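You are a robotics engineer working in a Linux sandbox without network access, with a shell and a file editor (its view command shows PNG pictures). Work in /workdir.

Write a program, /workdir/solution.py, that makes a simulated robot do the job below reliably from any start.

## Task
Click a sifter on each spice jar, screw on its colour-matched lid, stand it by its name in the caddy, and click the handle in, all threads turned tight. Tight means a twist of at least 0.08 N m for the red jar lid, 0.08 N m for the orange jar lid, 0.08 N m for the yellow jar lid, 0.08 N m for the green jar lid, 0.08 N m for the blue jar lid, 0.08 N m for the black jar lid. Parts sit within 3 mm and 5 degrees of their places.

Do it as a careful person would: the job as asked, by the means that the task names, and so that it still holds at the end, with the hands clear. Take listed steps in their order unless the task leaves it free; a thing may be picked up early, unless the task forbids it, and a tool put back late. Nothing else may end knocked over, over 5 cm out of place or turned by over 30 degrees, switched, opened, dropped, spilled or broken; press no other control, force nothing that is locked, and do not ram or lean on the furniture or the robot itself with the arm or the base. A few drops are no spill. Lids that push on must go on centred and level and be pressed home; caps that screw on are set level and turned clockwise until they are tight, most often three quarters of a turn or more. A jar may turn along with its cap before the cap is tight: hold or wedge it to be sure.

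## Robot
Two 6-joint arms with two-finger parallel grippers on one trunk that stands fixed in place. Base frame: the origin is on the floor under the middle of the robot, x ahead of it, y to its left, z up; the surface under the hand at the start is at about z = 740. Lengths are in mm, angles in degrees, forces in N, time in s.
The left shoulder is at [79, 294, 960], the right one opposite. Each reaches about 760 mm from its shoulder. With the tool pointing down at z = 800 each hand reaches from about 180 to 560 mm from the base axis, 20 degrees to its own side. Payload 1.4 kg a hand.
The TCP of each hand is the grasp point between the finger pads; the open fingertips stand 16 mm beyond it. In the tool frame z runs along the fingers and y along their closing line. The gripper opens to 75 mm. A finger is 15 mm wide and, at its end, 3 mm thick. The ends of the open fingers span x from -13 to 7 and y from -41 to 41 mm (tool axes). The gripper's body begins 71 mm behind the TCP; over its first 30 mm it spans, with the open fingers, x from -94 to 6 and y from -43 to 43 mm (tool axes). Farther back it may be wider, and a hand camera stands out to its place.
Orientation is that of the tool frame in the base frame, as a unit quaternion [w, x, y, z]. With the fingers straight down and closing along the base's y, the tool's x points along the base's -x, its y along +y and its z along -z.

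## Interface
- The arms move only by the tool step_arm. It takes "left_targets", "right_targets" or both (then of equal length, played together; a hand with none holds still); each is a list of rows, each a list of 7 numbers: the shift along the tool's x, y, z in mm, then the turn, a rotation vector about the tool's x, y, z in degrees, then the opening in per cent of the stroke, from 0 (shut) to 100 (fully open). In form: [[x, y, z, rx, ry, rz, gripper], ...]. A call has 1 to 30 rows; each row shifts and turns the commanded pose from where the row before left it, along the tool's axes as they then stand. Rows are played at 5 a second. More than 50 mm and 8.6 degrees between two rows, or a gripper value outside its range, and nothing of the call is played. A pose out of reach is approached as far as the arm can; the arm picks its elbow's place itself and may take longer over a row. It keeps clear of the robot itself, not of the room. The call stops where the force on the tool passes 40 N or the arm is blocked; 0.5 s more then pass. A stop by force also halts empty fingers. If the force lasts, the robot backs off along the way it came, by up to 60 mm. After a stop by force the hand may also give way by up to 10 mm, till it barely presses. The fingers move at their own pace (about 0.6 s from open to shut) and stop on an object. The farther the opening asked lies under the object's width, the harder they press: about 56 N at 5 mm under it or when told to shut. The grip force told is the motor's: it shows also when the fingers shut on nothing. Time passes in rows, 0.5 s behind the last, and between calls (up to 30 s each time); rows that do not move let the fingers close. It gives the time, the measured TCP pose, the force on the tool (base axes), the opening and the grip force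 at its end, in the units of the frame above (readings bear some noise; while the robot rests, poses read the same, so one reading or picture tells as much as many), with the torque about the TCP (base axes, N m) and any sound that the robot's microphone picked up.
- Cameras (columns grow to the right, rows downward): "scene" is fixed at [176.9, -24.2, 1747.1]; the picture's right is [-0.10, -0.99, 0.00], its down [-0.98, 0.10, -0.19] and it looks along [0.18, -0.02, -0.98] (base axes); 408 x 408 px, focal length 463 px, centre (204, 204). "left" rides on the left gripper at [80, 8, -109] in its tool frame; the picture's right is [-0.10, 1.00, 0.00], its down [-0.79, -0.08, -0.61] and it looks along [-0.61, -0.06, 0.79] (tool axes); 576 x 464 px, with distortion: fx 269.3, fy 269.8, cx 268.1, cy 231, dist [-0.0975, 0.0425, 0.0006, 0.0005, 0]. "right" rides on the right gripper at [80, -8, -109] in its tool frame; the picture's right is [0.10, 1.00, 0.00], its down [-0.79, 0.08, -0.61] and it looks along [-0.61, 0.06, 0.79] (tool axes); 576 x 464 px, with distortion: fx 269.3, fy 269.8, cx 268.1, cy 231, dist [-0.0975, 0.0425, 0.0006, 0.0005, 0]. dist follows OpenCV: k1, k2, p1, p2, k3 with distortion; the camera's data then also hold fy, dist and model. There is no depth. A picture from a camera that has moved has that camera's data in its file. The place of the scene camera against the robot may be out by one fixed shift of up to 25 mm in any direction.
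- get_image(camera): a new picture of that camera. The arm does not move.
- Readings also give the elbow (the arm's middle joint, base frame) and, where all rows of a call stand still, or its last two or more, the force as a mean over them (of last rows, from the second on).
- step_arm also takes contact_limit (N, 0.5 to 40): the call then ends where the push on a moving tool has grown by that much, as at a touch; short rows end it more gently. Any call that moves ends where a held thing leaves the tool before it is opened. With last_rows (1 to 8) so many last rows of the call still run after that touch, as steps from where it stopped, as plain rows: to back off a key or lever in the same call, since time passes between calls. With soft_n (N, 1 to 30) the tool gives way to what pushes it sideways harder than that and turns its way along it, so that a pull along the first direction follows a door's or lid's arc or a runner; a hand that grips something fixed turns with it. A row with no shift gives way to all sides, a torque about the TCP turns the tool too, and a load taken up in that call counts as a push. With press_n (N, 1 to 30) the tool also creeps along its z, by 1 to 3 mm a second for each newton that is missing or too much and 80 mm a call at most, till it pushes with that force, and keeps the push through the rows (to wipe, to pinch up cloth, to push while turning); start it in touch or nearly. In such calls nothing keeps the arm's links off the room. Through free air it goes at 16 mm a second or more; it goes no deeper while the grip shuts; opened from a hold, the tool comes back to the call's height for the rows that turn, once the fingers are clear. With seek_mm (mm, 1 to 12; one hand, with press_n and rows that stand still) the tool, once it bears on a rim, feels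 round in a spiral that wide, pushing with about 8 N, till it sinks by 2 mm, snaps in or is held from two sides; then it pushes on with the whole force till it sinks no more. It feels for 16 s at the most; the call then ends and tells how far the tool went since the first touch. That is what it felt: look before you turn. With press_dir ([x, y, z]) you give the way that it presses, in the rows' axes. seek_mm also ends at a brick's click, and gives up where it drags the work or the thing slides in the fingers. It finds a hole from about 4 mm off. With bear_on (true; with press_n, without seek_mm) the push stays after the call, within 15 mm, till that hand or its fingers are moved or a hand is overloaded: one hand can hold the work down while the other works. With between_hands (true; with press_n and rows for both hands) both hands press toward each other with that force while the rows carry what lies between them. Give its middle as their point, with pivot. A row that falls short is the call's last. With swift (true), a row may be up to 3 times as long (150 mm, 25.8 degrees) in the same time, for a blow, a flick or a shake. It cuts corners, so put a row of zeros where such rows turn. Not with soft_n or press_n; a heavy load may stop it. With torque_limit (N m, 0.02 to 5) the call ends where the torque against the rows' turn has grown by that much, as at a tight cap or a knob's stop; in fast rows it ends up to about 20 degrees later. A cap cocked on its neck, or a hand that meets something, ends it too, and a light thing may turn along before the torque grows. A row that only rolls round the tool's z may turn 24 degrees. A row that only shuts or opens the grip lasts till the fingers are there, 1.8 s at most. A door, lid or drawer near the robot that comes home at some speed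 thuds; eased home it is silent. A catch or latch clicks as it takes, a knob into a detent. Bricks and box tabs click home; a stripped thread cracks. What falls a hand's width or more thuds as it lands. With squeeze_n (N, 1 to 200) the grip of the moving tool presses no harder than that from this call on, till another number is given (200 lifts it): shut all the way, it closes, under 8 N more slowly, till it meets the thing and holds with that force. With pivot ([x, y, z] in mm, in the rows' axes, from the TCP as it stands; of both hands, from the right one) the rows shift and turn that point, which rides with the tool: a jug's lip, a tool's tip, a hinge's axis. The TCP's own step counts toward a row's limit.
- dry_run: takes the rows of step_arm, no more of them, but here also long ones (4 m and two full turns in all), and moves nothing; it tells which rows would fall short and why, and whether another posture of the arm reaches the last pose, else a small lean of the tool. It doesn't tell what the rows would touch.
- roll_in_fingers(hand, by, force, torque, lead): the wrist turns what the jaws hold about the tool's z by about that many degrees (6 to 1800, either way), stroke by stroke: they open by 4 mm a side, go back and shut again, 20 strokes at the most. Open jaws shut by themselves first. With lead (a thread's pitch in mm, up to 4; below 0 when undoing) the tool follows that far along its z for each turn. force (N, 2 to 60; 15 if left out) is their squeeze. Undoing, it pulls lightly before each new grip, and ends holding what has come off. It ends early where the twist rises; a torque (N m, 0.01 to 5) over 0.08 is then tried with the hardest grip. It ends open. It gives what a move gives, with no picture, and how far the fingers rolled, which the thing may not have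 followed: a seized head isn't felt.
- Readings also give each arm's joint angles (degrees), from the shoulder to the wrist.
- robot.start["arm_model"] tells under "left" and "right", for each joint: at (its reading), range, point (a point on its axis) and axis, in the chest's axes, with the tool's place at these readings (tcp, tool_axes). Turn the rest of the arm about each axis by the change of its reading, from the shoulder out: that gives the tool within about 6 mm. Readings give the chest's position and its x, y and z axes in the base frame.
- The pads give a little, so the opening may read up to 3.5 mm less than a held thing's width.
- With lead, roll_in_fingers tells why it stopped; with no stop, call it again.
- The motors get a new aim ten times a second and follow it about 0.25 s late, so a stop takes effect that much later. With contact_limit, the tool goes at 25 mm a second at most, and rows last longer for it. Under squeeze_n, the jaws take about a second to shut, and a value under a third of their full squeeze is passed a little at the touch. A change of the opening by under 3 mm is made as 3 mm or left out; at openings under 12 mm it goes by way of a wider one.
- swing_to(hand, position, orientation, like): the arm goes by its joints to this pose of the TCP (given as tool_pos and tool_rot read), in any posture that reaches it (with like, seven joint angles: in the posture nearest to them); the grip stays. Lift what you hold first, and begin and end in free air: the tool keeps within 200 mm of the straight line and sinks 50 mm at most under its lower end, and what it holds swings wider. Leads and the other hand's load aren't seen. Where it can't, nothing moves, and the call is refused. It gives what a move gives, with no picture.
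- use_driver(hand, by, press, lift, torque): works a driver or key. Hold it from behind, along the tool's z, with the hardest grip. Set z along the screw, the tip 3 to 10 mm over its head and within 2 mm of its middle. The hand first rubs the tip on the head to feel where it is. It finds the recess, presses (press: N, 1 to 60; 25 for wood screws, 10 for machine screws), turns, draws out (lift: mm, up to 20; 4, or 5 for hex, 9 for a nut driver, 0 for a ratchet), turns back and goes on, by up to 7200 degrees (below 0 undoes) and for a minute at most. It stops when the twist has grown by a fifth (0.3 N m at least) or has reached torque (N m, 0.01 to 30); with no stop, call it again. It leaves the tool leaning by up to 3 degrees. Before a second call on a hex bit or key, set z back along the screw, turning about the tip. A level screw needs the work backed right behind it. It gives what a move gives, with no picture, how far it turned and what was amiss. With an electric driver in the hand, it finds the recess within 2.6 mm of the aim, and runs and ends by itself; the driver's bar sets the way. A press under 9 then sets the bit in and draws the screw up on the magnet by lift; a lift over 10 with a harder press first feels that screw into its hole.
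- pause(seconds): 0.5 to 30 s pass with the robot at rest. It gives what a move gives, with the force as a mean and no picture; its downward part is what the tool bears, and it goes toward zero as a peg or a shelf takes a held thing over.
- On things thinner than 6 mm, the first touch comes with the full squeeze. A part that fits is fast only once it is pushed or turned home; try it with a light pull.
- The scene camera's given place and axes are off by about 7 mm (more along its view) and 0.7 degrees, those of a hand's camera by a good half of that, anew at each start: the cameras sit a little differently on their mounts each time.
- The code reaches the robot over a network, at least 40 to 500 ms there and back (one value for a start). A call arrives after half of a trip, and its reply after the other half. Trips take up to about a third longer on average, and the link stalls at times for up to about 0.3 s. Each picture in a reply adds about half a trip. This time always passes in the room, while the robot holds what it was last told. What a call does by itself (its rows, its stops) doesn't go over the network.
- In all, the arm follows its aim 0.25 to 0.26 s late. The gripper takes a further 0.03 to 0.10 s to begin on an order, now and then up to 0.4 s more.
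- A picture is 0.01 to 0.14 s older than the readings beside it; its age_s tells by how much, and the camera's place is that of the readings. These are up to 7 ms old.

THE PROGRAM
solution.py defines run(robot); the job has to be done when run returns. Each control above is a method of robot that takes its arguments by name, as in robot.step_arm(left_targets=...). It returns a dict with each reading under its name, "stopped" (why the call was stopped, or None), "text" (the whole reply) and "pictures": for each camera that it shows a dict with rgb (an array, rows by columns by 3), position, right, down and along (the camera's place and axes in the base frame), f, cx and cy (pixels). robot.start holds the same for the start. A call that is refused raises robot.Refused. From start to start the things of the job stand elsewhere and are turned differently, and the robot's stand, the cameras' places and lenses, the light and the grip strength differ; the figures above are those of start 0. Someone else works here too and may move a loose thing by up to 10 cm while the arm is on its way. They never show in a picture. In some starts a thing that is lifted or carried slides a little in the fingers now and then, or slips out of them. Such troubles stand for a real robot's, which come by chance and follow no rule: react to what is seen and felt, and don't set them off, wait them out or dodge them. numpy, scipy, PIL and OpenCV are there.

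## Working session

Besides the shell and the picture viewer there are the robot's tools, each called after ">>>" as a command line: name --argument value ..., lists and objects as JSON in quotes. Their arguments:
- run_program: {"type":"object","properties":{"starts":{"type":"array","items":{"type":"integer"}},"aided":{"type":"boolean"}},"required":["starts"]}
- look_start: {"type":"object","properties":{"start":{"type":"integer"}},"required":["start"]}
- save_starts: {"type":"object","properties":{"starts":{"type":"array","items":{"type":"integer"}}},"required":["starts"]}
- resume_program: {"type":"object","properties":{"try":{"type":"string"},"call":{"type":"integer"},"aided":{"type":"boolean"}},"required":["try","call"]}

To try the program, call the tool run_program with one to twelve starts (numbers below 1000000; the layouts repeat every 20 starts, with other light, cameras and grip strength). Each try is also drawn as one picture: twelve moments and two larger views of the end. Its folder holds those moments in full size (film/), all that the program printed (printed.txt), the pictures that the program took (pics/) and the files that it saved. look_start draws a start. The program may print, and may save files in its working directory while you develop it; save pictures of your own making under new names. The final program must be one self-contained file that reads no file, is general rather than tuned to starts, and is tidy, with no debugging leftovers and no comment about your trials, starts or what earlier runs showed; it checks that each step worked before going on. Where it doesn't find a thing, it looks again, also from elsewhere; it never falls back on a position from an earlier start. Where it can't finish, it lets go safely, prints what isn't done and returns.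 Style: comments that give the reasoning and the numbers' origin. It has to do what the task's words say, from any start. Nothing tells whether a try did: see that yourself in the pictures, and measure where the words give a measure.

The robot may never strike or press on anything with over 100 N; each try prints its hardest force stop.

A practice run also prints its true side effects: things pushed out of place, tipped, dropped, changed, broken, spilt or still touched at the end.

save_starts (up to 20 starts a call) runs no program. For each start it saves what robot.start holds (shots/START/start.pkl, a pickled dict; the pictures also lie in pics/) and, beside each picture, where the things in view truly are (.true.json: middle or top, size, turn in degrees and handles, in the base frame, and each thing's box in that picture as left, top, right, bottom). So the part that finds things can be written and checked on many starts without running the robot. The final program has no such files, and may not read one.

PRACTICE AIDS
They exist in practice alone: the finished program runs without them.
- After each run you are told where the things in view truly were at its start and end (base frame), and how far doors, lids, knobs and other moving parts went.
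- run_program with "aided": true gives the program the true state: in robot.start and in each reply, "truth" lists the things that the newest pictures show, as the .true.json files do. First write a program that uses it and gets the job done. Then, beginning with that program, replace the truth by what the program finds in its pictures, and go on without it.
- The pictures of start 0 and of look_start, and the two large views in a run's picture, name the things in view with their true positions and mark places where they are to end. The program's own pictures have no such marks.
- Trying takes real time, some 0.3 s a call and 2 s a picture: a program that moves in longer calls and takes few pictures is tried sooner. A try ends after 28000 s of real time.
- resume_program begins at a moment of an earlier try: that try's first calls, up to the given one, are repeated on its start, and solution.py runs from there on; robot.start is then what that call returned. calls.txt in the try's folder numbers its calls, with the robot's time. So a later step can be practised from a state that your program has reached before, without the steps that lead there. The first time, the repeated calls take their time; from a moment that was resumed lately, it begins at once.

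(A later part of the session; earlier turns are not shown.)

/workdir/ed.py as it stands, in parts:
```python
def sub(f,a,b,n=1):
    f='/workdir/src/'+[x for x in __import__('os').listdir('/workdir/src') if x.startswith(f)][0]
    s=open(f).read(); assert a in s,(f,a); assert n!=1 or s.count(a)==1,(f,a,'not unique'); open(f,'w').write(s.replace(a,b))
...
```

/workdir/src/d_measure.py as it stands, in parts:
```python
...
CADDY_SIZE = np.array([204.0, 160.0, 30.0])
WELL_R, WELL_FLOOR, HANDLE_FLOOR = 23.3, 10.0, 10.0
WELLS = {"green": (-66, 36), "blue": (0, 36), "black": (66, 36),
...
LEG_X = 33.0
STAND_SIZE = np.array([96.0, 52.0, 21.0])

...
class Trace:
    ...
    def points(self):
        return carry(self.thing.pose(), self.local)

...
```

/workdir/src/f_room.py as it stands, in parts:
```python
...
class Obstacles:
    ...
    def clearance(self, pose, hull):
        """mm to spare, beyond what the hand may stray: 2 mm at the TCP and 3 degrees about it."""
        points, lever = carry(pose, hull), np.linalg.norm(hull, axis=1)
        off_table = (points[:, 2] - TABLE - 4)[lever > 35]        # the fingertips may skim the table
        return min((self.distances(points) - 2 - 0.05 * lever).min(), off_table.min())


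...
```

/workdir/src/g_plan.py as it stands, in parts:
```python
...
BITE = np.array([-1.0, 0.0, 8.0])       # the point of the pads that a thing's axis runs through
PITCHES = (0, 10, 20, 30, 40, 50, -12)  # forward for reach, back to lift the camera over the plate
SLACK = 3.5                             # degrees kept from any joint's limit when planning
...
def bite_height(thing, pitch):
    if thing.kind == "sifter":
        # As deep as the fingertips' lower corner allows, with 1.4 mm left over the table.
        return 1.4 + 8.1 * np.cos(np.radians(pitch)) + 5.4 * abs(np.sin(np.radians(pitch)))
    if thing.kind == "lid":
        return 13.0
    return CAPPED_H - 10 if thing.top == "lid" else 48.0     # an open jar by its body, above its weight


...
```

```bash
cd /workdir; cat src/h_job.py
```

```text
# --------------------------------------------------------------------------
# Skills
# --------------------------------------------------------------------------

SQUEEZE = {"sifter": 30, "lid": 40, "jar": 40, "handle": 56}    # N
WEIGHT = {"sifter": 0.0, "lid": 0.1, "jar": 1.2, "handle": 0.6}  # N, by how far each pulls the hand down
THREAD_PITCH = 4.0
HANDLE_RESTS = 18.0
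SIFTER_RESTS, LID_RESTS = 73.0, 67.0    # their undersides when laid on a jar, before the click or turn
TIGHT = 0.13                            # N m: the 0.08 asked for, and a margin for the reading's error


class Hands(Planner):
    def park(self, arm):
        """Out to the side, where it is clear of the other arm and of the scene camera's view."""
        if not arm.parked:
            side = SIDE[arm.hand]
            arm.glide(self.route(arm, pointing([200, 480 * side, 1000], 50 * side)))
            arm.parked = True

    def travel(self, arm, goal):
        self.park(next(other for other in self.arms if other is not arm))
        arm.parked = False
        arm.glide(self.route(arm, goal))

    def overview(self):
        for arm in self.arms:
            self.park(arm)
        return self.look_from_above()

    def expect(self, arm, *things):
        """Look, and make sure that these things, and what the hand holds, are where they should be."""
        held, before = arm.held, [thing.at for thing in things]
        for slide in (1, 3):
            if held:
                if not arm.still_holds():
                    raise Setback(f"the {held} slipped out")
                # Between flat pads a thing can slide and turn in their plane only.
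                self.belief.loosen(held.index, slide * np.array([0.7, 0.05, 0.7, 0.05, 0.05, 0.05]))
                held.may_turn([0, 1, 0], BITE, slide * (0.3 if held is self.handle else 1.0))
                if held is self.handle:     # its round bar can also roll between them
                    held.may_turn(held.local()[:3, 0], BITE, slide * 1.0)
            survey = self.look(arm)
            if not held or survey.sees(held):
                break
        else:
            raise Setback(f"the {held} doesn't lie in the fingers as it should")
        for thing, place in zip(things, before):
            if not survey.sees(thing):
                self.missed.add(thing.holder or thing)
                raise Setback(f"the {thing} isn't to be seen in its place")
            if apart(thing.at, place) > 12:
                raise Setback(f"the {thing} has been moved")

    def aimed(self, arm, base, heading):
        """The tool's pose, at this heading, that has the held thing upright with its underside at base."""
        local = arm.held.local()
        axis = local[:3, 2]
        pose = pointing([0, 0, 0], heading, np.degrees(np.arctan2(-axis[0], -axis[2])))
        pose = frame(turn=np.degrees(np.cross(pose[:3, :3] @ axis, UP))) @ pose
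        return shifted(pose, base - (pose @ local)[:3, 3])

    def clasp(self, arm, thing):
        """Shut the fingers on a thing and note how it lies between them."""
        arm.grip(0, squeeze_n=SQUEEZE[thing.kind])
        arm.send([], rest=2)
        if abs(arm.width - (width_of(thing) - 1.5)) > 3:      # the pads give by 1.5 mm
            raise Setback(f"the fingers shut to {arm.width:.0f} mm on the {thing}")
        local = inverse(arm.pose()) @ thing.pose()
        # The pads centre it and square it up.
        axis, pivot = (local[:3, 0], UP * GRIP_Z) if thing is self.handle else (local[:3, 2], UP * 0)
        local = frame(local[:3, 3], rot(np.degrees(np.cross(axis, axis * [1, 0, 1]))) @ local[:3, :3])
        bite = pivot if thing is self.handle else UP * bite_height(thing, 0)
        local[:3, 3] += (carry(inverse(arm.pose()) @ thing.pose(), bite) * [1, 0, 1]) - carry(local, bite)
        thing.put(local, [0.6, 0.3, 0.6, 0.1, 0.1, 0.1], arm)
        thing.may_turn([0, 1, 0], BITE, 0.4)
        thing.may_turn(local[:3, 0], BITE, 2.0 if thing is self.handle else 0.3)
        arm.take(thing, WEIGHT[thing.kind])

    def pick(self, arm, thing, pitch, heading):
        self.attempt = (thing, arm, pitch)
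        above = height_of(thing) - bite_height(thing, pitch) + 32
        arm.open_to(width_of(thing) + SPARE)
        self.travel(arm, raised(grasp(thing, thing.at, heading, pitch), above))
        self.expect(arm, thing)
        goal = grasp(thing, thing.at, heading, pitch)
        arm.slide(goal, mm=9)
        arm.settle(goal, BITE, 1.0, tries=2)
        self.clasp(arm, thing)

    def let_go(self, arm, rise, spare=SPARE):
        arm.take(None, 0.0)
        arm.grip(arm.width + spare)
        arm.slide(arm.reachable(raised(arm.pose(), rise)), mm=12)

    def set_down(self, arm, place, heading):
        thing = arm.held
        self.travel(arm, self.aimed(arm, place + UP * 18, heading))
        self.expect(arm)
        if min(gap_to(t, place) for t in self.known if t.holder is None) < width_of(thing) / 2 + 4:
            raise Setback("the place for setting it down is taken")
        arm.slide(self.aimed(arm, place - UP * 2, heading), mm=3)
        thing.stand(*thing.at[:2])
        self.let_go(arm, height_of(thing) - bite_height(thing, 0) + 32)
        self.expect(arm, thing)

    def shift(self, thing, place, here):
        _, arm, pitch, taking, setting = shared(here, self.holds(thing, place, list(here)))
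        self.pick(arm, thing, pitch, taking)
        self.set_down(arm, place, setting)

    def insert(self, arm, goal, seat, mouth, depth):
        """Lower the held thing into or over something. goal gives the tool's pose for a height of
        its underside; it has gone in once it sinks from mouth to near depth under a light push."""
        self.travel(arm, goal(mouth + 20))
        self.expect(arm, seat)
        for attempt in range(8):
            point = arm.held.local()[:3, 3]
            arm.slide(goal(mouth + 4), mm=5)
            self.expect(arm, seat)
            # If it keeps landing on the rim, the picture misleads: feel round it in a widening spiral.
            aside = level(137.5 * attempt, 0.8 * np.sqrt(max(attempt - 1, 0)))
            arm.settle(shifted(goal(mouth + 3), aside), point, 0.5)
            arm.steer(shifted(goal(depth), aside), point, mm=1.5)
            arm.bear([goal(depth)] * 2, [2, 4], point, rest=1)
            if arm.miss(goal(depth), point)[2] < (mouth - depth) / 2:
                return
            arm.take(arm.held, WEIGHT[arm.held.kind])
        raise Setback(f"the {arm.held} keeps landing on the rim of the {seat}")

    def press_home(self, arm, pose, forces):
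        """Push harder and harder until something clicks."""
        point, arm.heard = arm.held.local()[:3, 3], ""
        for force in forces:
            arm.bear([pose] * 3, np.linspace(-arm.lift, force, 4)[1:], point, rest=2)
            if any(sound in arm.heard for sound in ("snap", "click")):
                break
        clicked = any(sound in arm.heard for sound in ("snap", "click"))
        self.ease_off(arm, pose)
        return clicked

    def ease_off(self, arm, pose):
        arm.bear([pose] * 4, -arm.lift * np.array([0.65, 0.35, 0.1, 0]), arm.lift_point)

    def click_sifter(self, sifter, jar, arm, pitch, taking, setting):
        def goal(height):
            return self.aimed(arm, jar.at + UP * height, setting)

        self.pick(arm, sifter, pitch, taking)
        self.insert(arm, goal, jar, JAR_H, SIFTER_RESTS)
        if not self.press_home(arm, goal(SIFTED_H - SIFTER_H), (21, 26, 31)):
            raise Setback(f"the sifter didn't click on the {jar}")
        self.sifters.remove(sifter)
        jar.top = "sifter"
        self.belief.loosen(jar.index, Thing.ON_TABLE)
        self.let_go(arm, 35)
        self.expect(arm, jar)

    def put_lid_on(self, lid, jar, arm, taking, span):
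        self.pick(arm, lid, 0, taking)
        self.insert(arm, lambda height: self.aimed(arm, jar.at + UP * height, span[1]), jar, SIFTED_H, LID_RESTS)
        self.lids.remove(lid)
        jar.top = "lid"
        self.belief.loosen(jar.index, Thing.ON_TABLE)
        self.turn_lid(arm, lid, jar, span)

    def regrip_lid(self, arm, lid, jar, span):
        """Take hold of a lid that is on its jar, at the start of the turning range."""
        self.travel(arm, grasp(lid, jar.at + UP * (CAPPED_H - LID_H + 45), span[1], 0))

    def turn_lid(self, arm, lid, jar, span):
        """Turn in strokes until the twist has grown to TIGHT. The hand bears down on the lid, which
        holds the jar by its friction on the table: 6 mN m for each newton, so 0.18 N m at 30 N."""
        heading, turned, twists = span[1], 0.0, []
        while turned < 1000:
            if heading < span[0] + 5:
                self.ease_off(arm, self.aimed(arm, lid.at, heading))
                self.wind_back(arm, lid, jar, span)
                heading = span[1]
            # The thread is started gently; the twist then rises over the last 50 degrees.
            force = 8 if turned < 90 else 30
            rising = len(twists) > 2 and twists[-1] - np.median(twists) > 0.03
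            step, height = min(15 if rising else 45 if turned < 270 else 25, heading - span[0]), lid.at[2] - TABLE
            shares = np.linspace(0, 1, int(step / 7) + 3)[1:]
            poses = [self.aimed(arm, jar.at + UP * (height - THREAD_PITCH * step * share / 360), heading - step * share)
                     for share in shares]
            arm.bear(poses, np.interp(shares, [0, 0.6], [-arm.lift, force]), lid.local()[:3, 3], rest=2)
            heading, turned = heading - step, turned + step
            if not arm.still_holds():
                raise Setback(f"the {lid} slipped out")
            if force == 30:
                twists.append(arm.twist)
            if len(twists) > 2 and arm.twist - np.percentile(twists, 30) > TIGHT:
                self.tight.add(jar)
                break
        self.ease_off(arm, self.aimed(arm, lid.at, heading))
        jar.stand(*lid.at[:2])
        self.let_go(arm, 40)
        self.expect(arm, jar)

    def wind_back(self, arm, lid, jar, span):
        base = np.r_[jar.at[:2], lid.at[2]]
        lid.put(frame(base), np.zeros(6))
        arm.take(None, 0.0)
        arm.grip(TURN_OPENING)
        start = attitude(arm.pose())[0]
        sweep = (span[1] - start) % 360
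        arm.glide([grasp(lid, base, start + sweep * share, 0) for share in eased(sweep / 7)])
        arm.settle(grasp(lid, base, span[1], 0), BITE, 1.0, tries=2)
        self.clasp(arm, lid)

    def stand_in_well(self, jar, arm, pitch, taking, setting):
        def goal(height):
            return self.aimed(arm, self.well(jar, height), setting)

        self.pick(arm, jar, pitch, taking)
        self.insert(arm, goal, self.caddy, CADDY_SIZE[2], WELL_FLOOR)
        jar.put(frame([*WELLS[jar.colour], WELL_FLOOR]), [0.5, 0.5, 0.5, 1, 1, 0.01], self.caddy)
        self.belief.loosen(self.caddy.index, Thing.ON_TABLE * 0.5)
        self.let_go(arm, 40, spare=11)
        self.expect(arm, jar)

    def well(self, jar, height=WELL_FLOOR):
        return carry(self.caddy.pose(), [*WELLS[jar.colour], height])

    def fit_handle(self, arm, grip, turn):
        def goal(height):
            return self.caddy.pose() @ frame(UP * height, [0, 0, turn]) @ inverse(handle.local())

        handle = self.handle
        self.attempt = (handle, arm, 0)
        arm.open_to(width_of(handle) + 2 * SPARE)
        self.travel(arm, handle.pose() @ grip @ frame(UP * -45))
        self.expect(arm, handle)
        taking = handle.pose() @ grip
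        arm.slide(taking, mm=9)
        arm.settle(taking, BITE, 1.0, tries=2)
        self.clasp(arm, handle)
        arm.slide(raised(arm.pose(), STAND_SIZE[2] + 12), mm=5)
        self.insert(arm, goal, self.caddy, CADDY_SIZE[2], HANDLE_RESTS)
        if not self.press_home(arm, goal(HANDLE_FLOOR), (8, 12, 16, 20, 24, 28, 32)):
            raise Setback("the handle didn't click in")
        handle.put(frame(UP * HANDLE_FLOOR, [0, 0, turn]), [0.3, 0.3, 3, 0.5, 0.3, 0.3], self.caddy)
        arm.take(None, 0.0)
        arm.grip(arm.width + 2 * SPARE)
        arm.slide(arm.pose() @ frame(UP * -45), mm=12)
        self.expect(arm, handle)


# --------------------------------------------------------------------------
# The job
# --------------------------------------------------------------------------

# Places (for the left arm; mirrored for the right), heading, pitch and lean from which a hand's camera
# looks the table over. They differ in every joint, which tells the joints' errors apart.
LOOKOUTS = (((310, 100, 955), -5, 5, 0), ((420, 110, 955), 5, 22, -10), ((330, 280, 940), 15, 10, 10),
            ((320, 30, 935), -70, 10, -12), ((340, 60, 935), 35, 15, 0))


class Job(Hands):
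    def get_bearings(self):
        self.map_table(self.overview().view)
        for arm in self.arms:
            side = SIDE[arm.hand]
            for (x, y, z), heading, pitch, lean in LOOKOUTS:
                self.travel(arm, pointing([x, y * side, z], heading * side, pitch, lean * side))
                self.look(arm)

    def keen(self, arm):
        """Changing arms takes time."""
        return 0.0 if arm.parked else 0.6

    def nearest_foot(self, point):
        return min(apart(point, arm.chain.foot) for arm in self.arms)

    def relays(self, thing, here, there):
        place = self.halfway(thing, here, there)
        if place is not None:
            yield lambda: self.shift(thing, place, here)

    def bench_steps(self):
        """Lids are turned with the hand upright, which only reaches 46 cm: bring the jars within that."""
        for jar in sorted(self.jars_at_hand(), key=lambda jar: self.nearest_foot(jar.at)):
            if jar not in self.tight and not any(self.turning_range(arm, jar, jar.at) for arm in self.arms):
                here = self.holds(jar, jar.at)
                place = self.bench(jar, here)
                if place is not None:
                    yield lambda: self.shift(jar, place, here)

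    def sifter_steps(self):
        sifters, jars = [s for s in self.sifters if s in self.known], [j for j in self.jars_at_hand() if not j.top]
        if not (sifters and jars):
            return
        heres = {sifter: self.holds(sifter, sifter.at) for sifter in sifters}
        theres = {jar: self.holds(sifters[0], jar.at + UP * SIFTER_RESTS, ignore=[jar]) for jar in jars}
        ways = {sifter: [(shared(heres[sifter], theres[jar]), jar) for jar in jars
                         if shared(heres[sifter], theres[jar])] for sifter in sifters}
        # The sifter with the fewest jars open to it chooses first.
        for sifter in sorted(sifters, key=lambda s: (not ways[s], len(ways[s]), self.nearest_foot(s.at))):
            if ways[sifter]:
                way, jar = max(ways[sifter], key=lambda option: option[0][0] + self.keen(option[0][1]))
                yield lambda: self.click_sifter(sifter, jar, *way[1:])
            else:
                yield from self.relays(sifter, heres[sifter], max(theres.values(), key=len))

    def lid_steps(self):
        options = []
        for jar in self.jars_at_hand():
            lid = self.lids_by_colour[jar.colour]
            if jar.top == "sifter" and lid in self.known:
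                spans = {arm: self.turning_range(arm, jar, jar.at) for arm in self.arms}
                there = {(arm, 0): ((span[1] - span[0]) / 100, span) for arm, span in spans.items() if span}
                here = self.holds(lid, lid.at)
                way = shared(here, there)
                rank = way[0] / 10 + self.keen(way[1]) if way else max([self.keen(a) for a, _ in here] + [0])
                options.append((rank, lid, jar, way, here, there))
        for _, lid, jar, way, here, there in sorted(options, key=lambda option: -option[0]):
            if way:
                yield lambda: self.put_lid_on(lid, jar, way[1], *way[3:])
            else:
                yield from self.relays(lid, here, there)

    def well_steps(self):
        """Far wells first: reaching for them, the hand's camera passes low over the near ones."""
        jars = [jar for jar in self.jars_at_hand() if jar in self.tight]
        for jar in sorted(jars, key=lambda jar: -self.nearest_foot(self.well(jar)) - self.well(jar)[0] / 2):
            here, there = self.holds(jar, jar.at), self.holds(jar, self.well(jar))
            way = shared(here, there)
            if way:
                yield lambda: self.stand_in_well(jar, *way[1:])
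            else:
                yield from self.relays(jar, here, there)

    def handle_steps(self):
        if self.handle.holder is self.stand and all(jar.holder is self.caddy for jar in self.jars):
            target = self.caddy.pose() @ frame(UP * HANDLE_FLOOR)
            options = [(merit, arm, grip, turn) for arm in self.arms
                       for merit, grip, turn in self.handle_grasps(arm, target)]
            if options:
                yield lambda: self.fit_handle(*max(options, key=lambda option: option[0])[1:])

    def jars_at_hand(self):
        return [jar for jar in self.jars if jar in self.known and jar.holder is None]

    def next_step(self):
        stages = (self.bench_steps, self.sifter_steps, self.lid_steps, self.well_steps, self.handle_steps)
        return next(itertools.chain.from_iterable(stage() for stage in stages), None)

    def recover(self):
        """Free the hands without harm, whatever they were doing."""
        for arm in self.arms:
            if arm.parked:
                continue
            if not arm.aim_is_sure:
                arm.fix_aim()
            thing = arm.held
            if thing and arm.still_holds() and thing in self.things and thing is not self.handle:
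                arm.take(thing, WEIGHT[thing.kind])
                arm.slide(raised(arm.pose(), 25), mm=8)
                pitch = min(PITCHES, key=lambda p: abs(p - attitude(self.aimed(arm, thing.at, 0))[1]))
                here = {(arm, pitch): (0, 0)}
                place = self.halfway(thing, here, here)
                self.set_down(arm, place, self.holds(thing, place, here)[arm, pitch][1])
            elif thing or arm.opening == 0:
                if thing in self.things:
                    thing.stand(*thing.at[:2])
                    self.missed.add(thing)
                self.let_go(arm, 40)

    def work(self):
        self.get_bearings()
        for _ in range(90):
            try:
                if self.missed:
                    self.overview()
                    self.missed.clear()
                step = self.next_step()
                if step is None:
                    return
                step()
            except Setback as setback:
                print(setback)
                self.failed.append(self.attempt)
                self.recover()


def run(robot):
    Job(robot).work()
```

```bash
cd /workdir; cat trial.py sim.py stuck.py ed.py rv.py; cat solution.py; cat dev.py
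```

```text
"""dev wrapper: logs, annotated pictures, state snapshots"""
import sys; sys.path.insert(0,'/workdir')
import dev, os, pickle, time, traceback, numpy as np, cv2
COL={'paprika':'red','cayenne':'orange','curry':'yellow','thyme':'green','garlic':'blue','pepper':'black'}
def build(src=None):
    S=dev.load(src); sys.modules['sol']=S; return S
class Stop(BaseException): pass
def instrument(S,R,out,pics=True,snap=True):
    def log(*a): print('[%d|%.0f]'%(R.n,R.clock),*a,file=out,flush=True)
    S.print=lambda *a,**k:(log('PRINT',*a),print(*a))
    S.log=log; depth=[0]
    def fmt(x):
        if isinstance(x,S.Arm): return x.hand[0].upper()
        if isinstance(x,(float,np.floating)): return '%.1f'%x
        if isinstance(x,np.ndarray): return str(np.round(x[:3,3] if x.ndim==2 else x,1))
        if isinstance(x,(tuple,list)): return '('+','.join(map(fmt,x))+')'
        return '' if callable(x) or isinstance(x,dict) else str(x)
    def wrap(cls,name,after=None,before=True):
        if not hasattr(cls,name): return
        f=getattr(cls,name)
        def g(s,*a,**k):
            if before: log(name,*map(fmt,a))
            r=f(s,*a,**k)
            if after: after(s,r,*a)
            return r
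        setattr(cls,name,g)
    for n in 'pick set_down shift insert press_home click_sifter put_lid_on turn_lid tighten stand_in_well fit_handle recover overview'.split(): wrap(S.Job,n)
    wrap(S.Job,'clasp',lambda s,r,a,t,*_:log('  clasped w=%.1f'%a.width,'local',fmt(t.local())),False)
    def settled(a,r,goal,point,*_): log('  settled',fmt(a.miss(goal,point)),'rot',fmt(S.twist(goal,a.pose())[3:]))
    wrap(S.Arm,'settle',settled,False)
    def bore(a,r,poses,forces,point,*_): log('  bear F=%.0f'%forces[-1],'miss',fmt(a.miss(poses[-1],point)),'z=%.1f'%(S.carry(a.pose(),point)[2]-740),'hd=%.0f'%S.attitude(a.pose())[0],'ft',fmt(a.force),'tq=%.3f'%a.twist,'w=%.1f'%a.width,a.reply.get('heard') or '')
    wrap(S.Arm,'bear',bore,False)
    study=S.Room.study
    def st(s,survey):
        before={t:t.at.copy() for t in s.known}; held={a:(a.held,a.held.local()) for a in s.arms if a.held}; ap={a:a.pose() for a in s.arms}
        t0=time.process_time(); r=study(s,survey); R.k+=1
        a=next((a for a in s.arms if a.mount[0] in survey.camera_index),None)
        sup=[v for t,v in survey.support.items() if survey.visible[t]>.5]
        msg='  pic %d %s n=%d sup=%.2f'%(R.k,a.hand if a else 'scene',len(sup),np.median(sup) if sup else 0)
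        if a: msg+=' dhand '+fmt(S.twist(ap[a],a.pose())[:3])
        for a,(h,l) in held.items(): msg+=' held %.2f d%s'%(survey.support.get(h,0),fmt(S.twist(l,h.local())))
        mv=['%s%s'%(t,fmt(t.at-before[t])) for t in s.known if t in before and t.holder is None and np.linalg.norm(t.at-before[t])>4]
        if mv and R.k>4: msg+=' MOVED '+';'.join(mv)
        new=[str(t) for t in s.known if t not in before]
        if new: msg+=' new %d'%len(new)
        if s.missed: msg+=' MISSED '+','.join(map(str,s.missed))
        log(msg,'cpu %.1f'%(time.process_time()-t0))
        if pics: os.makedirs('ann',exist_ok=True); cv2.imwrite('ann/%03d.jpg'%R.k,dev.draw(S,survey),[cv2.IMWRITE_JPEG_QUALITY,85])
        return r
    S.Room.study=st
    ns=S.Job.next_step
    def nx(s):
        if snap:
            os.makedirs('state',exist_ok=True); rs=[(o,o.robot) for o in [s,*s.arms]]
            for o,_ in rs: o.robot=None
            pickle.dump(s,open('state/%d.pkl'%R.n,'wb'))
            for o,r in rs: o.robot=r
        t0=time.process_time(); r=ns(s); log('--- next (plan %.1fs)'%(time.process_time()-t0)); return r
    S.Job.next_step=nx
    return log
def run(robot,mode=None):
    open('src.py','w').write(dev.source())
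    S=build(); R=dev.Recorder(robot); log=instrument(S,R,open('log.txt','w'))
    try:
        if mode: mode(S,R,int(os.getcwd().split('start')[-1].split('_')[0]))
        else: S.run(R)
    except Stop: log('STOP')
    except Exception: log(traceback.format_exc()); print(traceback.format_exc()[-400:])
    log('END')
def restore(S,R,run,n):
    j=pickle.load(open(f'/workdir/runs/{run}/state/{n}.pkl','rb'))
    for o in [j,*j.arms]: o.robot=R
    return j
"""offline planner test: perfect arms, no pictures"""
from dev import *
S=load(); globals().update({k:v for k,v in S.__dict__.items() if not k.startswith('__')})
L=pickle.load(open('layouts.pkl','rb'))
class Seen:
    def sees(s,t): return True
def send(a,aims,rest=0,**o):
    a.rows=getattr(a,'rows',0)+len(aims)+rest+3
    if aims: a.set_angles(a.target if a.lift<0 else aims[-1]-GIVE*a.effort(aims[-1])); 
    if not a.held: a.width=a.opening*.75
    a.heard='snap'
def follow(a,path,rest=0):
    a.rows=getattr(a,'rows',0)+len(path)+rest+3
    if path: a.set_angles(path[-1])
    if not a.held: a.width=a.opening*.75
    return np.zeros(6),np.zeros(6)
def bear(a,poses,forces,point,rest=0):
    a.lift_point=point; a.lift=-forces[-1]; follow(a,a.angles_along(poses),rest); a.heard='snap'
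Arm.send=send; Arm.follow=follow; Arm.bear=bear
class J(Job):
    def look(s,a): s.pics+=1; return Seen()
    def look_from_above(s): return type('x',(),{'view':None})
    def map_table(s,v): pass
    def clasp(s,a,t):
        g=a.grip; a.grip=lambda *k,**o:None; a.send=lambda *k,**o:None; a.width=width_of(t)-1.5; a.opening=0; Job.clasp(s,a,t); del a.grip,a.send
    def turn_lid(s,a,lid,jar,span):
        s.log+='/%d'%(span[1]-span[0]); a.glide([s.aimed(a,lid.at,h) for h in np.arange(span[1],span[0],-7)]); s.tight.add(jar); s.let_go(a,40)
    def pick(s,a,t,p,h): s.log+=' %s%s%s%d'%(a.hand[0].upper(),(t.colour or '')[:3],t.kind[0],p); Job.pick(s,a,t,p,h)
    def set_down(s,a,p,h): s.log+='>(%d,%d)'%tuple(p[:2]); Job.set_down(s,a,p,h)
    def fit_handle(s,a,grip,turn):
        f=grip[:3,2]; s.log+=' HANDLE %s tilt %d az %d'%(a.hand,np.degrees(np.arccos(-f[2])),bearing(f)); s.handle.holder=s.caddy
    def recover(s): import traceback; traceback.print_exc(); raise StopIteration
def make(s,items):
    st=pickle.load(open(f'shots/{s}/start.pkl','rb')); j=J(type('r',(),{'start':st})); j.log=''; j.pics=0
    for k,c,p,yaw in items: next(t for t in j.things if t.kind==k and t.colour==c and t.rough is None).stand(*p,yaw)
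    for t in j.things:
        if t.rough is None:
            free=np.min([gap_to(o,GRID) for o in j.known],0); d=np.linalg.norm(GRID-([300,-60] if t.kind=='sifter' else [290,200]),axis=-1)+1000*(free<45); t.stand(*GRID[np.unravel_index(d.argmin(),d.shape)])
    m=np.zeros(GRID.shape[:2],np.uint8); pts=[t.at[:2] for t in j.known]; lo=min(t.at[0] for t in j.sifters); pts.append(np.array([lo+20,min(t.at[1] for t in j.jars)-30]))
    cv2.fillConvexPoly(m,cv2.convexHull(np.array([(p-GRID[0,0])[::-1]/CELL for p in pts],np.int32)),1); j.bare=m>0
    return j
if __name__=='__main__':
  for s in map(int,sys.argv[1:]):
    j=make(s,L[s]); t=time.time()
    try: j.work()
    except StopIteration: pass
    print(s,'%.0fs'%(time.time()-t),'robot %.0fs'%(sum(a.rows for a in j.arms)/5),'pics',j.pics,'DONE' if j.handle.holder is j.caddy else 'LEFT %s'%[str(x) for x in j.jars if x.holder is None],j.log,flush=True)
from sim import *
CO={'red':(0,0,220),'orange':(0,140,255),'yellow':(0,220,230),'green':(0,160,0),'blue':(220,80,0),'black':(40,40,40),None:(255,255,255)}
def plot(j,title):
    k=.62; im=np.full((400,620,3),150,np.uint8); P=lambda p:(int((420-p[1])*k),int((790-p[0])*k))
    for p in GRID[::2,::2][j.bare[::2,::2]]: cv2.circle(im,P(p),1,(170,190,200),-1)
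    cv2.rectangle(im,P((164,434)),P((0,-434)),(90,90,90),-1)
    for a in j.arms: cv2.circle(im,P(a.chain.foot),int(440*k),(120,120,120),1)
    for t in j.known:
        if t.kind in('caddy','stand'): l,w,_=footprint(t); cv2.polylines(im,[np.array([P(carry(t.pose(),[a*l,b*w,0])) for a,b in((1,1),(1,-1),(-1,-1),(-1,1))])],True,(0,60,120),2)
        elif t.kind!='handle':
            cv2.circle(im,P(t.at),int(footprint(t)[2]*k),CO[t.colour],-1 if t.kind!='jar' else 3)
            if t.top: cv2.circle(im,P(t.at),7,CO[t.colour if t.top=='lid' else None],-1)
    return cv2.putText(im,title,(5,15),0,.45,(0,0,0),1)
if __name__=='__main__':
  ims=[]
  for s in map(int,sys.argv[1:]):
    j=make(s,L[s]); j.get_bearings()
    for name,todo in (('bench',lambda:[x for x in j.jars if not any(j.turning_range(a,x,x.at) for a in j.arms)]),('sifter',lambda:j.sifters),('lid',lambda:j.lids),('well',lambda:j.jars_at_hand())):
        while (st:=next(getattr(j,name+'_steps')(),None)): st()
        if todo():
            ims.append(plot(j,f'{s} {name} '+','.join(map(str,todo())))); print(s,name,[(str(t),t.at[:2].round(),[(a.hand[0],p) for a,p in j.holds(t,t.at)]) for t in todo()]); break
  sheet(ims,3)
def sub(f,a,b,n=1):
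    f='/workdir/src/'+[x for x in __import__('os').listdir('/workdir/src') if x.startswith(f)][0]
    s=open(f).read(); assert a in s,(f,a); assert n!=1 or s.count(a)==1,(f,a,'not unique'); open(f,'w').write(s.replace(a,b))
def between(f,a,b,new):
    """replace from the start of a up to (not including) b; b=None: to the end"""
    f='/workdir/src/'+[x for x in __import__('os').listdir('/workdir/src') if x.startswith(f)][0]
    s=open(f).read(); assert s.count(a)==1,(f,a); i=s.index(a); j=len(s) if b is None else s.index(b,i+1); open(f,'w').write(s[:i]+new+s[j:])
"""replay a run with its own source; returns the job and all surveys"""
from dev import *
import trial, copy
def replay(run,mode=None,src=None,stop=10**9,log=os.devnull,on=None):
    S=trial.build(src or open(f'/workdir/runs/{run}/src.py').read()); R=Replay(run,stop); out=[]
    trial.instrument(S,R,open(log,'w'),pics=False,snap=False)
    st=S.Room.study
    def study(s,sv):
        r=st(s,sv); out.append((sv,{t:t.pose() for t in s.known}))
        if on: on(S,s,sv,R)
        return r
    S.Room.study=study; j=S.Job(R)
    try: (mode or (lambda j:j.work()))(j)
    except End: pass
    return S,j,out
def handle_mode(j):
    S=sys.modules['sol']; j.get_bearings(); t=j.caddy.pose()@S.frame(S.UP*S.HANDLE_FLOOR)
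    o=[(mm,a,g,tt) for a in j.arms for mm,g,tt in j.handle_grasps(a,t)]
    try: j.fit_handle(*max(o,key=lambda o:o[0])[1:])
    except Exception: pass
def state_at(run,n,mode=None):
    S,j,out=replay(run,mode,stop=n+1)
    for o in [j,*j.arms]: o.robot=None
    os.makedirs(f'/workdir/runs/{run}/state',exist_ok=True); pickle.dump(j,open(f'/workdir/runs/{run}/state/{n}.pkl','wb'))
import sys; sys.path.insert(0,'/workdir')
import trial, numpy as np
def mode(S,R,start):
    j=trial.restore(S,R,'016_start13',44); a=j.arms[0]; a.lift=-4; h=j.handle
    pose=j.caddy.pose()@S.frame(S.UP*8.5,[0,0,180])@S.inverse(h.local()); pt=h.local()[:3,3]
    def go(fs,rest=0):
        try: a.bear([pose]*len(fs),fs,pt,rest=rest)
        except S.Setback as e: S.log(fs,e,a.reply['text'][-200:].replace('\n','|')); a.lift=0; a.aim_is_sure=True
        S.log('heard',a.heard); a.heard=''
    go([6,8,10,12,13],3); go([14],3); go([15],3)
    go([5,10,14,18,14,10,5,0])
    go([5,10,14,18,22,18,14,10,5,0])
    go([5,10,14,18,22,26,22,18,14,10,5,0])
    j.look(a)
    a.take(None,0); a.grip(45); a.slide(a.pose()@S.frame(S.UP*-45)); j.look(a)
    a.send([],rest=1); S.log(a.reply['left_tool_pos']); a.fix_aim(); S.log(a.reply['left_tool_pos'],a.reply['text'][-300:]); a.send([],rest=1); S.log(a.reply['left_tool_pos'])
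    j.overview()
def run(robot): trial.run(robot,mode)
"""development helpers: build, record, replay, draw"""
import glob, pickle, json, os, sys, time, types
import numpy as np, cv2
np.set_printoptions(precision=2,suppress=True,linewidth=200)
def source(): return ''.join(open(f).read() for f in sorted(glob.glob('/workdir/src/*.py')))
def load(src=None):
    m=types.ModuleType('sol'); src=src or source(); fn='/tmp/sol_%d.py'%os.getpid(); open(fn,'w').write(src); exec(compile(src,fn,'exec'),m.__dict__); return m
def strip(r):
    r=dict(r); r['pictures']={c:{k:v for k,v in p.items() if k!='rgb'} for c,p in r.get('pictures',{}).items()}; return r
class Recorder:
    def __init__(s,robot):
        s._r=robot; s.Refused=robot.Refused; s.start=robot.start; s.n=0; s.k=0; s.clock=0; s.f=open('calls.pkl','wb'); pickle.dump(('start',{},strip(robot.start)),s.f); s.truth=robot.start.get('truth')
    def __getattr__(s,name):
        def call(**kw):
            s.n+=1
            try: r=getattr(s._r,name)(**kw)
            except s.Refused as e:
                pickle.dump((name,kw,{'refused':str(e)}),s.f); s.f.flush(); raise
            pickle.dump((name,kw,strip(r)),s.f); s.f.flush(); s.truth=r.get('truth') or s.truth; s.clock=r.get('clock',s.clock); return r
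        return call
def calls(run):
    out=[]; f=open(f'/workdir/runs/{run}/calls.pkl','rb')
    while True:
        try: out.append(pickle.load(f))
        except EOFError: return out
def pic_files(run):
    fs=sorted(glob.glob(f'/workdir/runs/{run}/pics/*.png'),key=lambda f:int(os.path.basename(f).split('_')[0])); return [f for f in fs if not os.path.basename(f).startswith('000_')]
def with_rgb(run,k,r):
    r=dict(r); r['pictures']={c:dict(p,rgb=cv2.imread(f'/workdir/runs/{run}/pics/000_{c}.png' if k<0 else pic_files(run)[k])[:,:,::-1].copy()) for c,p in r['pictures'].items()}; return r
class End(BaseException): pass
class Replay:
    class Refused(Exception): pass
    def __init__(s,run,stop=10**9):
        s.run=run; s.c=calls(run); s.n=0; s.stop=stop; s.kk=-1; s.k=0; s.clock=0; s.start=with_rgb(run,-1,s.c[0][2]); s.truth=s.start.get('truth')
    def __getattr__(s,name):
        def call(**kw):
            s.n+=1
            if s.n>=min(len(s.c),s.stop) or s.c[s.n][0]!=name: raise End(s.n)
            r=s.c[s.n][2]
            if 'refused' in r: raise s.Refused(r['refused'])
            s.truth=r.get('truth') or s.truth
            s.kk+=name=='get_image'; s.clock=r.get('clock',s.clock)
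            return with_rgb(s.run,s.kk,r)
        return call
def draw(S,survey,k=2):
    v=survey.view; im=v.rgb[:,:,::-1].copy(); cs,_=cv2.findContours(v.hidden,cv2.RETR_LIST,cv2.CHAIN_APPROX_SIMPLE); cv2.drawContours(im,cs,-1,(255,0,255),1)
    im=cv2.resize(im,None,fx=k,fy=k,interpolation=cv2.INTER_CUBIC)
    for t in [S.Trace(v,th,survey.things) for th in survey.things if th.rough is not None]:
        if len(t)<12: continue
        o,ok=t.edges(v,2); px=v.project(t.points())
        for p,g in zip(px,ok&(abs(o)<.9)): cv2.circle(im,tuple(int(x) for x in ((p+.5)*k-.5)*16),int(8*k),(0,255,0) if g else (0,0,255),-1,cv2.LINE_AA,4)
        cv2.putText(im,'%.2f'%survey.support.get(t.thing,0),tuple(int(x) for x in px.mean(0)*k),0,.2*k,(255,0,0),1,cv2.LINE_AA)
    return im
def sheet(ims,cols,path='/workdir/v/a.png'):
    h=max(i.shape[0] for i in ims); w=max(i.shape[1] for i in ims)
    ims=[np.pad(i,((0,h-i.shape[0]),(0,w-i.shape[1]),(0,0))) for i in ims]
    while len(ims)%cols: ims.append(np.zeros_like(ims[0]))
    cv2.imwrite(path,np.vstack([np.hstack(ims[i:i+cols]) for i in range(0,len(ims),cols)]))
```

```bash
cd /workdir; cat > e7.py <<'EOF'
from ed import *
sub('f_','''        off_table = (points[:, 2] - TABLE - 4)[lever > 35]        # the fingertips may skim the table
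''','''        off_table = (points[:, 2] - TABLE - 4)[np.hypot(hull[:, 0], hull[:, 2] - 8) > 22]     # the pads may skim it
''')
sub('g_','PITCHES = (0, 10, 20, 30, 40, 50, -12)  # forward for reach, back to lift the camera over the plate','PITCHES = (0, 10, 20, 28, 35, 40, 45, 50, -12)      # forward for reach, back to lift the camera over the plate')
sub('g_','''        return 13.0
''','''        return 13.0 + max(pitch, 0) / 25
''')
sub('d_','WELL_R, WELL_FLOOR, HANDLE_FLOOR = 23.3, 10.0, 10.0','WELL_R, WELL_FLOOR, HANDLE_FLOOR = 23.3, 8.0, 7.0')
sub('d_','STAND_SIZE = np.array([96.0, 52.0, 21.0])','STAND_SIZE = np.array([96.0, 52.0, 22.0])')
EOF
python e7.py; export OMP_NUM_THREADS=1; (python sim.py 0 1 2 3 4 5 6 7 8 9 > /tmp/s1.txt 2>&1 &) ; python sim.py 10 11 12 13 14 15 16 17 18 19 > /tmp/s2.txt 2>&1; sleep 15; cut -c1-420 /tmp/s1.txt /tmp/s2.txt
```

```text
0 12s robot 663s pics 97 DONE  Rredj0>(348,-276) Rgrej10>(396,84) Rblaj20>(300,-360) Rs-12 Rs10 Rs0 Rs0 Rs0 Ls0 Lgrel0/200 Lblul0>(300,-12) Rblal-12>(336,-84) Rblul0/200 Rblal0/200 Ryell0/200 Lredl0>(300,-24) Loral28>(348,-96) Rredl0/200 Roral0/200 Lyelj28 Roraj28 Rredj20 Rbluj20 Rblaj28 Lgrej20 HANDLE left tilt 24 az -87
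1 11s robot 658s pics 97 DONE  Rblaj20>(372,-228) Rgrej20>(324,-312) Rredj45>(444,180) Rs0 Rs0 Rs0 Rs0 Rs20 Ls0 Lredl0/200 Lgrel20>(300,12) Lblul0>(288,-84) Lblal20>(372,-48) Loral28>(288,-180) Rgrel0/200 Rblul0/200 Rblal0/200 Roral0/200 Ryell0/200 Lblaj40 Ryelj35 Rbluj45 Roraj28 Rgrej35 Lredj10 HANDLE left tilt 42 az -144
2 13s robot 653s pics 94 DONE  Rredj35>(312,0) Rgrej45>(348,-276) Rs0 Rs20 Rs0 Rs0 Rs10 Lgrel0>(360,-60) Lredl0/200 Lblul20>(300,-120) Lblal-12>(252,72) Loral0>(348,84) Rblal0/200 Roral0/200 Rgrel0/200 Rblul0/200 Rblaj20 Lbluj28 Rgrej40 Roraj20 Lredj0 Rs-12 Ryell0/200 Ryelj28 HANDLE left tilt 24 az -96
3 11s robot 640s pics 88 DONE  Rredj20>(420,108) Rbluj10>(264,12) Rgrej28>(324,108) Rs-12 Rs-12 Rs0 Rs0 Ls0 Lblul0/200 Lgrel0/200 Loral0>(336,-60) Roral0/200 Rblal0/200 Lgrej28 Ryell0/200 Rbluj20 Ls-12 Lredl0/200 Rblaj10 Lredj10 Roraj0 Ryelj0 HANDLE left tilt 29 az -112
4 10s robot 618s pics 94 DONE  Rbluj10>(324,-336) Rredj28>(264,-48) Rgrej28>(480,-300) Rblaj50>(264,-228) Rs20 Rs10 Rs10 Rs0 Rs0 Rs0 Ryell0/200 Rgrel0/200 Rblal0/200 Rblul35>(336,-108) Rblul0/200 Loral10>(324,-132) Lredl0/200 Roral0/200 Rgrej28 Rbluj20 Rblaj10 Lredj10 Roraj0 Ryelj0 HANDLE left tilt 48 az -96
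5 11s robot 614s pics 94 DONE  Rs0 Rs0 Rs0 Rs10 Rs0 Rs20 Lgrel20>(360,-36) Lblul45>(312,-120) Lblal20>(336,24) Lredl35>(336,-180) Loral50>(300,-48) Lyell0>(420,0) Ryell0/200 Rblul0/200 Rgrel0/200 Rblal0/180 Rredl0/200 Roral0/170 Rgrej28 Rredj28 Rbluj20 Roraj10 Rblaj0 Ryelj0 HANDLE right tilt 59 az -55
6 15s robot 651s pics 100 DONE  Rredj0>(300,-324) Rgrej20>(264,-240) Rs-12 Rs-12 Rs0 Rs-12 Rs0 Rs0 Lgrel0>(288,24) Lblul28>(288,-120) Lblal0>(264,-48) Lredl0>(300,96) Loral20>(252,-168) Ryell10>(492,-156) Rgrel0/200 Rredl0/200 Ryell0/200 Rblal0/200 Rblul0/200 Roral0/200 Rredj28 Rgrej20 Roraj20 Rbluj0 Ryelj10 Rblaj0 HANDLE left tilt 18 az -40
7 11s robot 639s pics 91 DONE  Rredj20>(276,-36) Rblaj28>(456,-372) Rs-12 Ls0 Rs40 Rs10 Rs0 Rgrel0/200 Rblal0/200 Rblul28>(300,-336) Rblul0/200 Roral40>(300,-336) Roral0/200 Lredl0/200 Rredj28 Rs-12 Lyell-12>(300,12) Ryell0/200 Rgrej20 Roraj20 Rbluj10 Ryelj10 Rblaj0 HANDLE left tilt 48 az -64
8 10s robot 609s pics 91 DONE  Rredj20>(336,-348) Rgrej28>(348,-444) Rs0 Rs0 Rs0 Rs0 Rs0 Rs0 Ryell0/200 Rblal0/200 Rgrel0/200 Lblul0>(360,-36) Lredl0>(288,24) Loral20>(312,-120) Rblul0/200 Rredl0/200 Roral0/200 Rblaj28 Ryelj20 Rbluj20 Roraj10 Rgrej10 Rredj0 HANDLE left tilt 59 az -55
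9 12s robot 642s pics 97 DONE  Rblaj10>(360,-300) Rbluj10>(456,-192) Rgrej10>(276,-108) Rredj35>(348,252) Rs0 Rs40 Rs0 Rs0 Rs0 Ls0 Lgrel0/200 Lredl0/200 Lblul0>(324,0) Rblal40>(324,-192) Rblul0/200 Rblal0/200 Ryell0/200 Loral28>(324,0) Roral0/200 Rblaj28 Lbluj40 Lgrej20 Lyelj20 Roraj28 Lredj0 HANDLE left tilt 24 az -96
10 12s robot 645s pics 94 DONE  Rredj0>(336,-360) Rblaj20>(420,-156) Rgrej35>(360,120) Rs0 Rs0 Rs0 Rs0 Rs0 Ls0 Lgrel0/200 Lblul0>(324,-36) Lredl0>(288,-120) Loral28>(300,-216) Rblul0/200 Rredl0/200 Roral0/200 Rblal0/200 Ryell0/200 Rblaj35 Rbluj28 Ryelj20 Lgrej20 Roraj28 Rredj0 HANDLE left tilt 59 az -136
11 12s robot 565s pics 83 LEFT ['red jar']  Rredj10>(276,120) Rgrej28>(324,216) Rs0 Rs-12 Rs-12 Rs10 Ls0 Lgrel0/200 Lblul0>(288,-24) Lblal0>(264,36) Loral0>(288,-120) Lyell50>(300,-216) Roral0/200 Rblul0/200 Ryell0/200 Rblal0/200 Lgrej20 Rbluj10 Roraj20 Rblaj0 Ryelj10
12 10s robot 618s pics 94 DONE  Rredj20>(288,-276) Rgrej28>(276,-372) Rs0 Rs0 Rs20 Rs0 Rs0 Rs0 Ryell0/200 Rgrel0/200 Lblul0>(300,12) Lblal0>(300,-84) Lredl20>(288,-180) Loral28>(348,-144) Rblul0/200 Rblal0/200 Rredl0/200 Roral0/200 Rgrej20 Rbluj20 Rblaj0 Rredj10 Roraj0 Ryelj0 HANDLE left tilt 29 az -120
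13 12s robot 654s pics 100 DONE  Rblaj20>(360,-204) Rredj45>(396,192) Rgrej40>(336,-300) Rs0 Rs0 Rs0 Rs0 Rs10 Ls0 Lredl0/200 Lgrel0>(324,0) Lblul0>(324,-96) Lblal20>(408,-84) Loral10>(396,12) Lyell0>(324,96) Rblul0/200 Rblal0/200 Roral0/200 Rgrel0/200 Ryell0/200 Rbluj40 Lgrej50 Rblaj35 Roraj28 Lredj28 Ryelj28 HANDLE left tilt 42 az -80
14 11s robot 634s pics 97 DONE  Rblaj20>(336,96) Rgrej20>(264,36) Rredj40>(468,-300) Rs10 Rs0 Rs0 Rs20 Rs0 Ls10 Lgrel0/200 Lblal0/200 Lblul0>(360,-48) Lredl0>(288,-120) Loral20>(372,-132) Lyell0>(288,-36) Rblul0/200 Rredl0/200 Ryell0/200 Roral0/200 Lyelj45 Lblaj40 Roraj35 Lbluj50 Rredj20 Lgrej10 HANDLE left tilt 42 az -55
15 12s robot 658s pics 97 DONE  Rredj10>(300,-240) Rblaj28>(384,132) Rgrej45>(276,-336) Rs0 Rs0 Rs20 Rs0 Rs0 Ls0 Lblal0/200 Lgrel0>(324,0) Lblul0>(276,-84) Lredl0>(288,84) Loral20>(372,-60) Rgrel0/200 Rblul0/200 Rredl0/200 Roral0/200 Ryell0/200 Ryelj35 Lblaj35 Roraj28 Rbluj35 Rredj10 Rgrej20 HANDLE left tilt 36 az -168
16 13s robot 667s pics 100 DONE  Rblaj20>(420,-240) Rredj20>(324,-216) Lgrej35>(312,312) Ls-12 Rs-12 Rs-12 Rs0 Rs0 Rs10 Lyell0>(288,24) Lgrel0/200 Lblul0>(288,120) Lredl10>(276,-36) Loral0>(348,-60) Ryell0/200 Rredl0/200 Roral0/200 Rblul0/200 Rbluj28 Lgrej0 Lblal-12>(288,24) Rblal0/200 Rblaj20 Ryelj10 Roraj20 Rredj28 HANDLE left tilt 11 az -136
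17 12s robot 614s pics 94 DONE  Rgrej20>(348,-216) Rredj20>(336,48) Rs0 Rs0 Rs0 Rs-12 Rs0 Rs20 Rgrel0/200 Lblul0>(324,-84) Lredl0/200 Lblal20>(288,-156) Loral20>(396,-120) Lyell0>(264,-12) Rblul0/200 Rblal0/200 Roral0/200 Ryell0/200 Rblaj35 Ryelj28 Rbluj28 Roraj28 Lredj10 Rgrej20 HANDLE left tilt 29 az -48
18 12s robot 681s pics 97 DONE  Rredj20>(384,120) Rblaj28>(384,-180) Rgrej40>(312,0) Rs0 Ls0 Rs-12 Rs-12 Rs20 Rs0 Lblal0>(300,-132) Lredl0/200 Lgrel0/200 Lblul0>(288,-60) Loral10>(372,-24) Lyell28>(288,-228) Rblal0/200 Ryell0/200 Roral0/200 Rblul0/200 Rbluj28 Rblaj20 Lgrej20 Roraj20 Ryelj10 Lredj0 HANDLE left tilt 18 az -104
19 12s robot 655s pics 97 DONE  Rgrej10>(348,-288) Rredj20>(324,-384) Rblaj45>(384,-24) Rs0 Rs0 Rs0 Rs0 Rs0 Rs0 Ryell0/200 Lgrel0>(288,24) Lblal0/200 Lblul40>(336,-156) Lredl0>(288,-72) Loral35>(276,-228) Rgrel0/200 Rblul0/200 Rredl0/200 Roral0/200 Rgrej28 Rbluj20 Rblaj20 Rredj20 Roraj0 Ryelj0 HANDLE left tilt 36 az -104
```

```bash
cd /workdir; export OMP_NUM_THREADS=1; python stuck.py 2 3 7 11 16 | cut -c1-400
```

```text
2 sifter [('sifter', array([232., -14.]), [])]
3 sifter [('sifter', array([192.,  29.]), [])]
7 sifter [('sifter', array([195.,   6.]), [])]
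11 sifter [('sifter', array([198.,  61.]), [])]
16 lid [('black lid', array([233., 325.]), [])]
```

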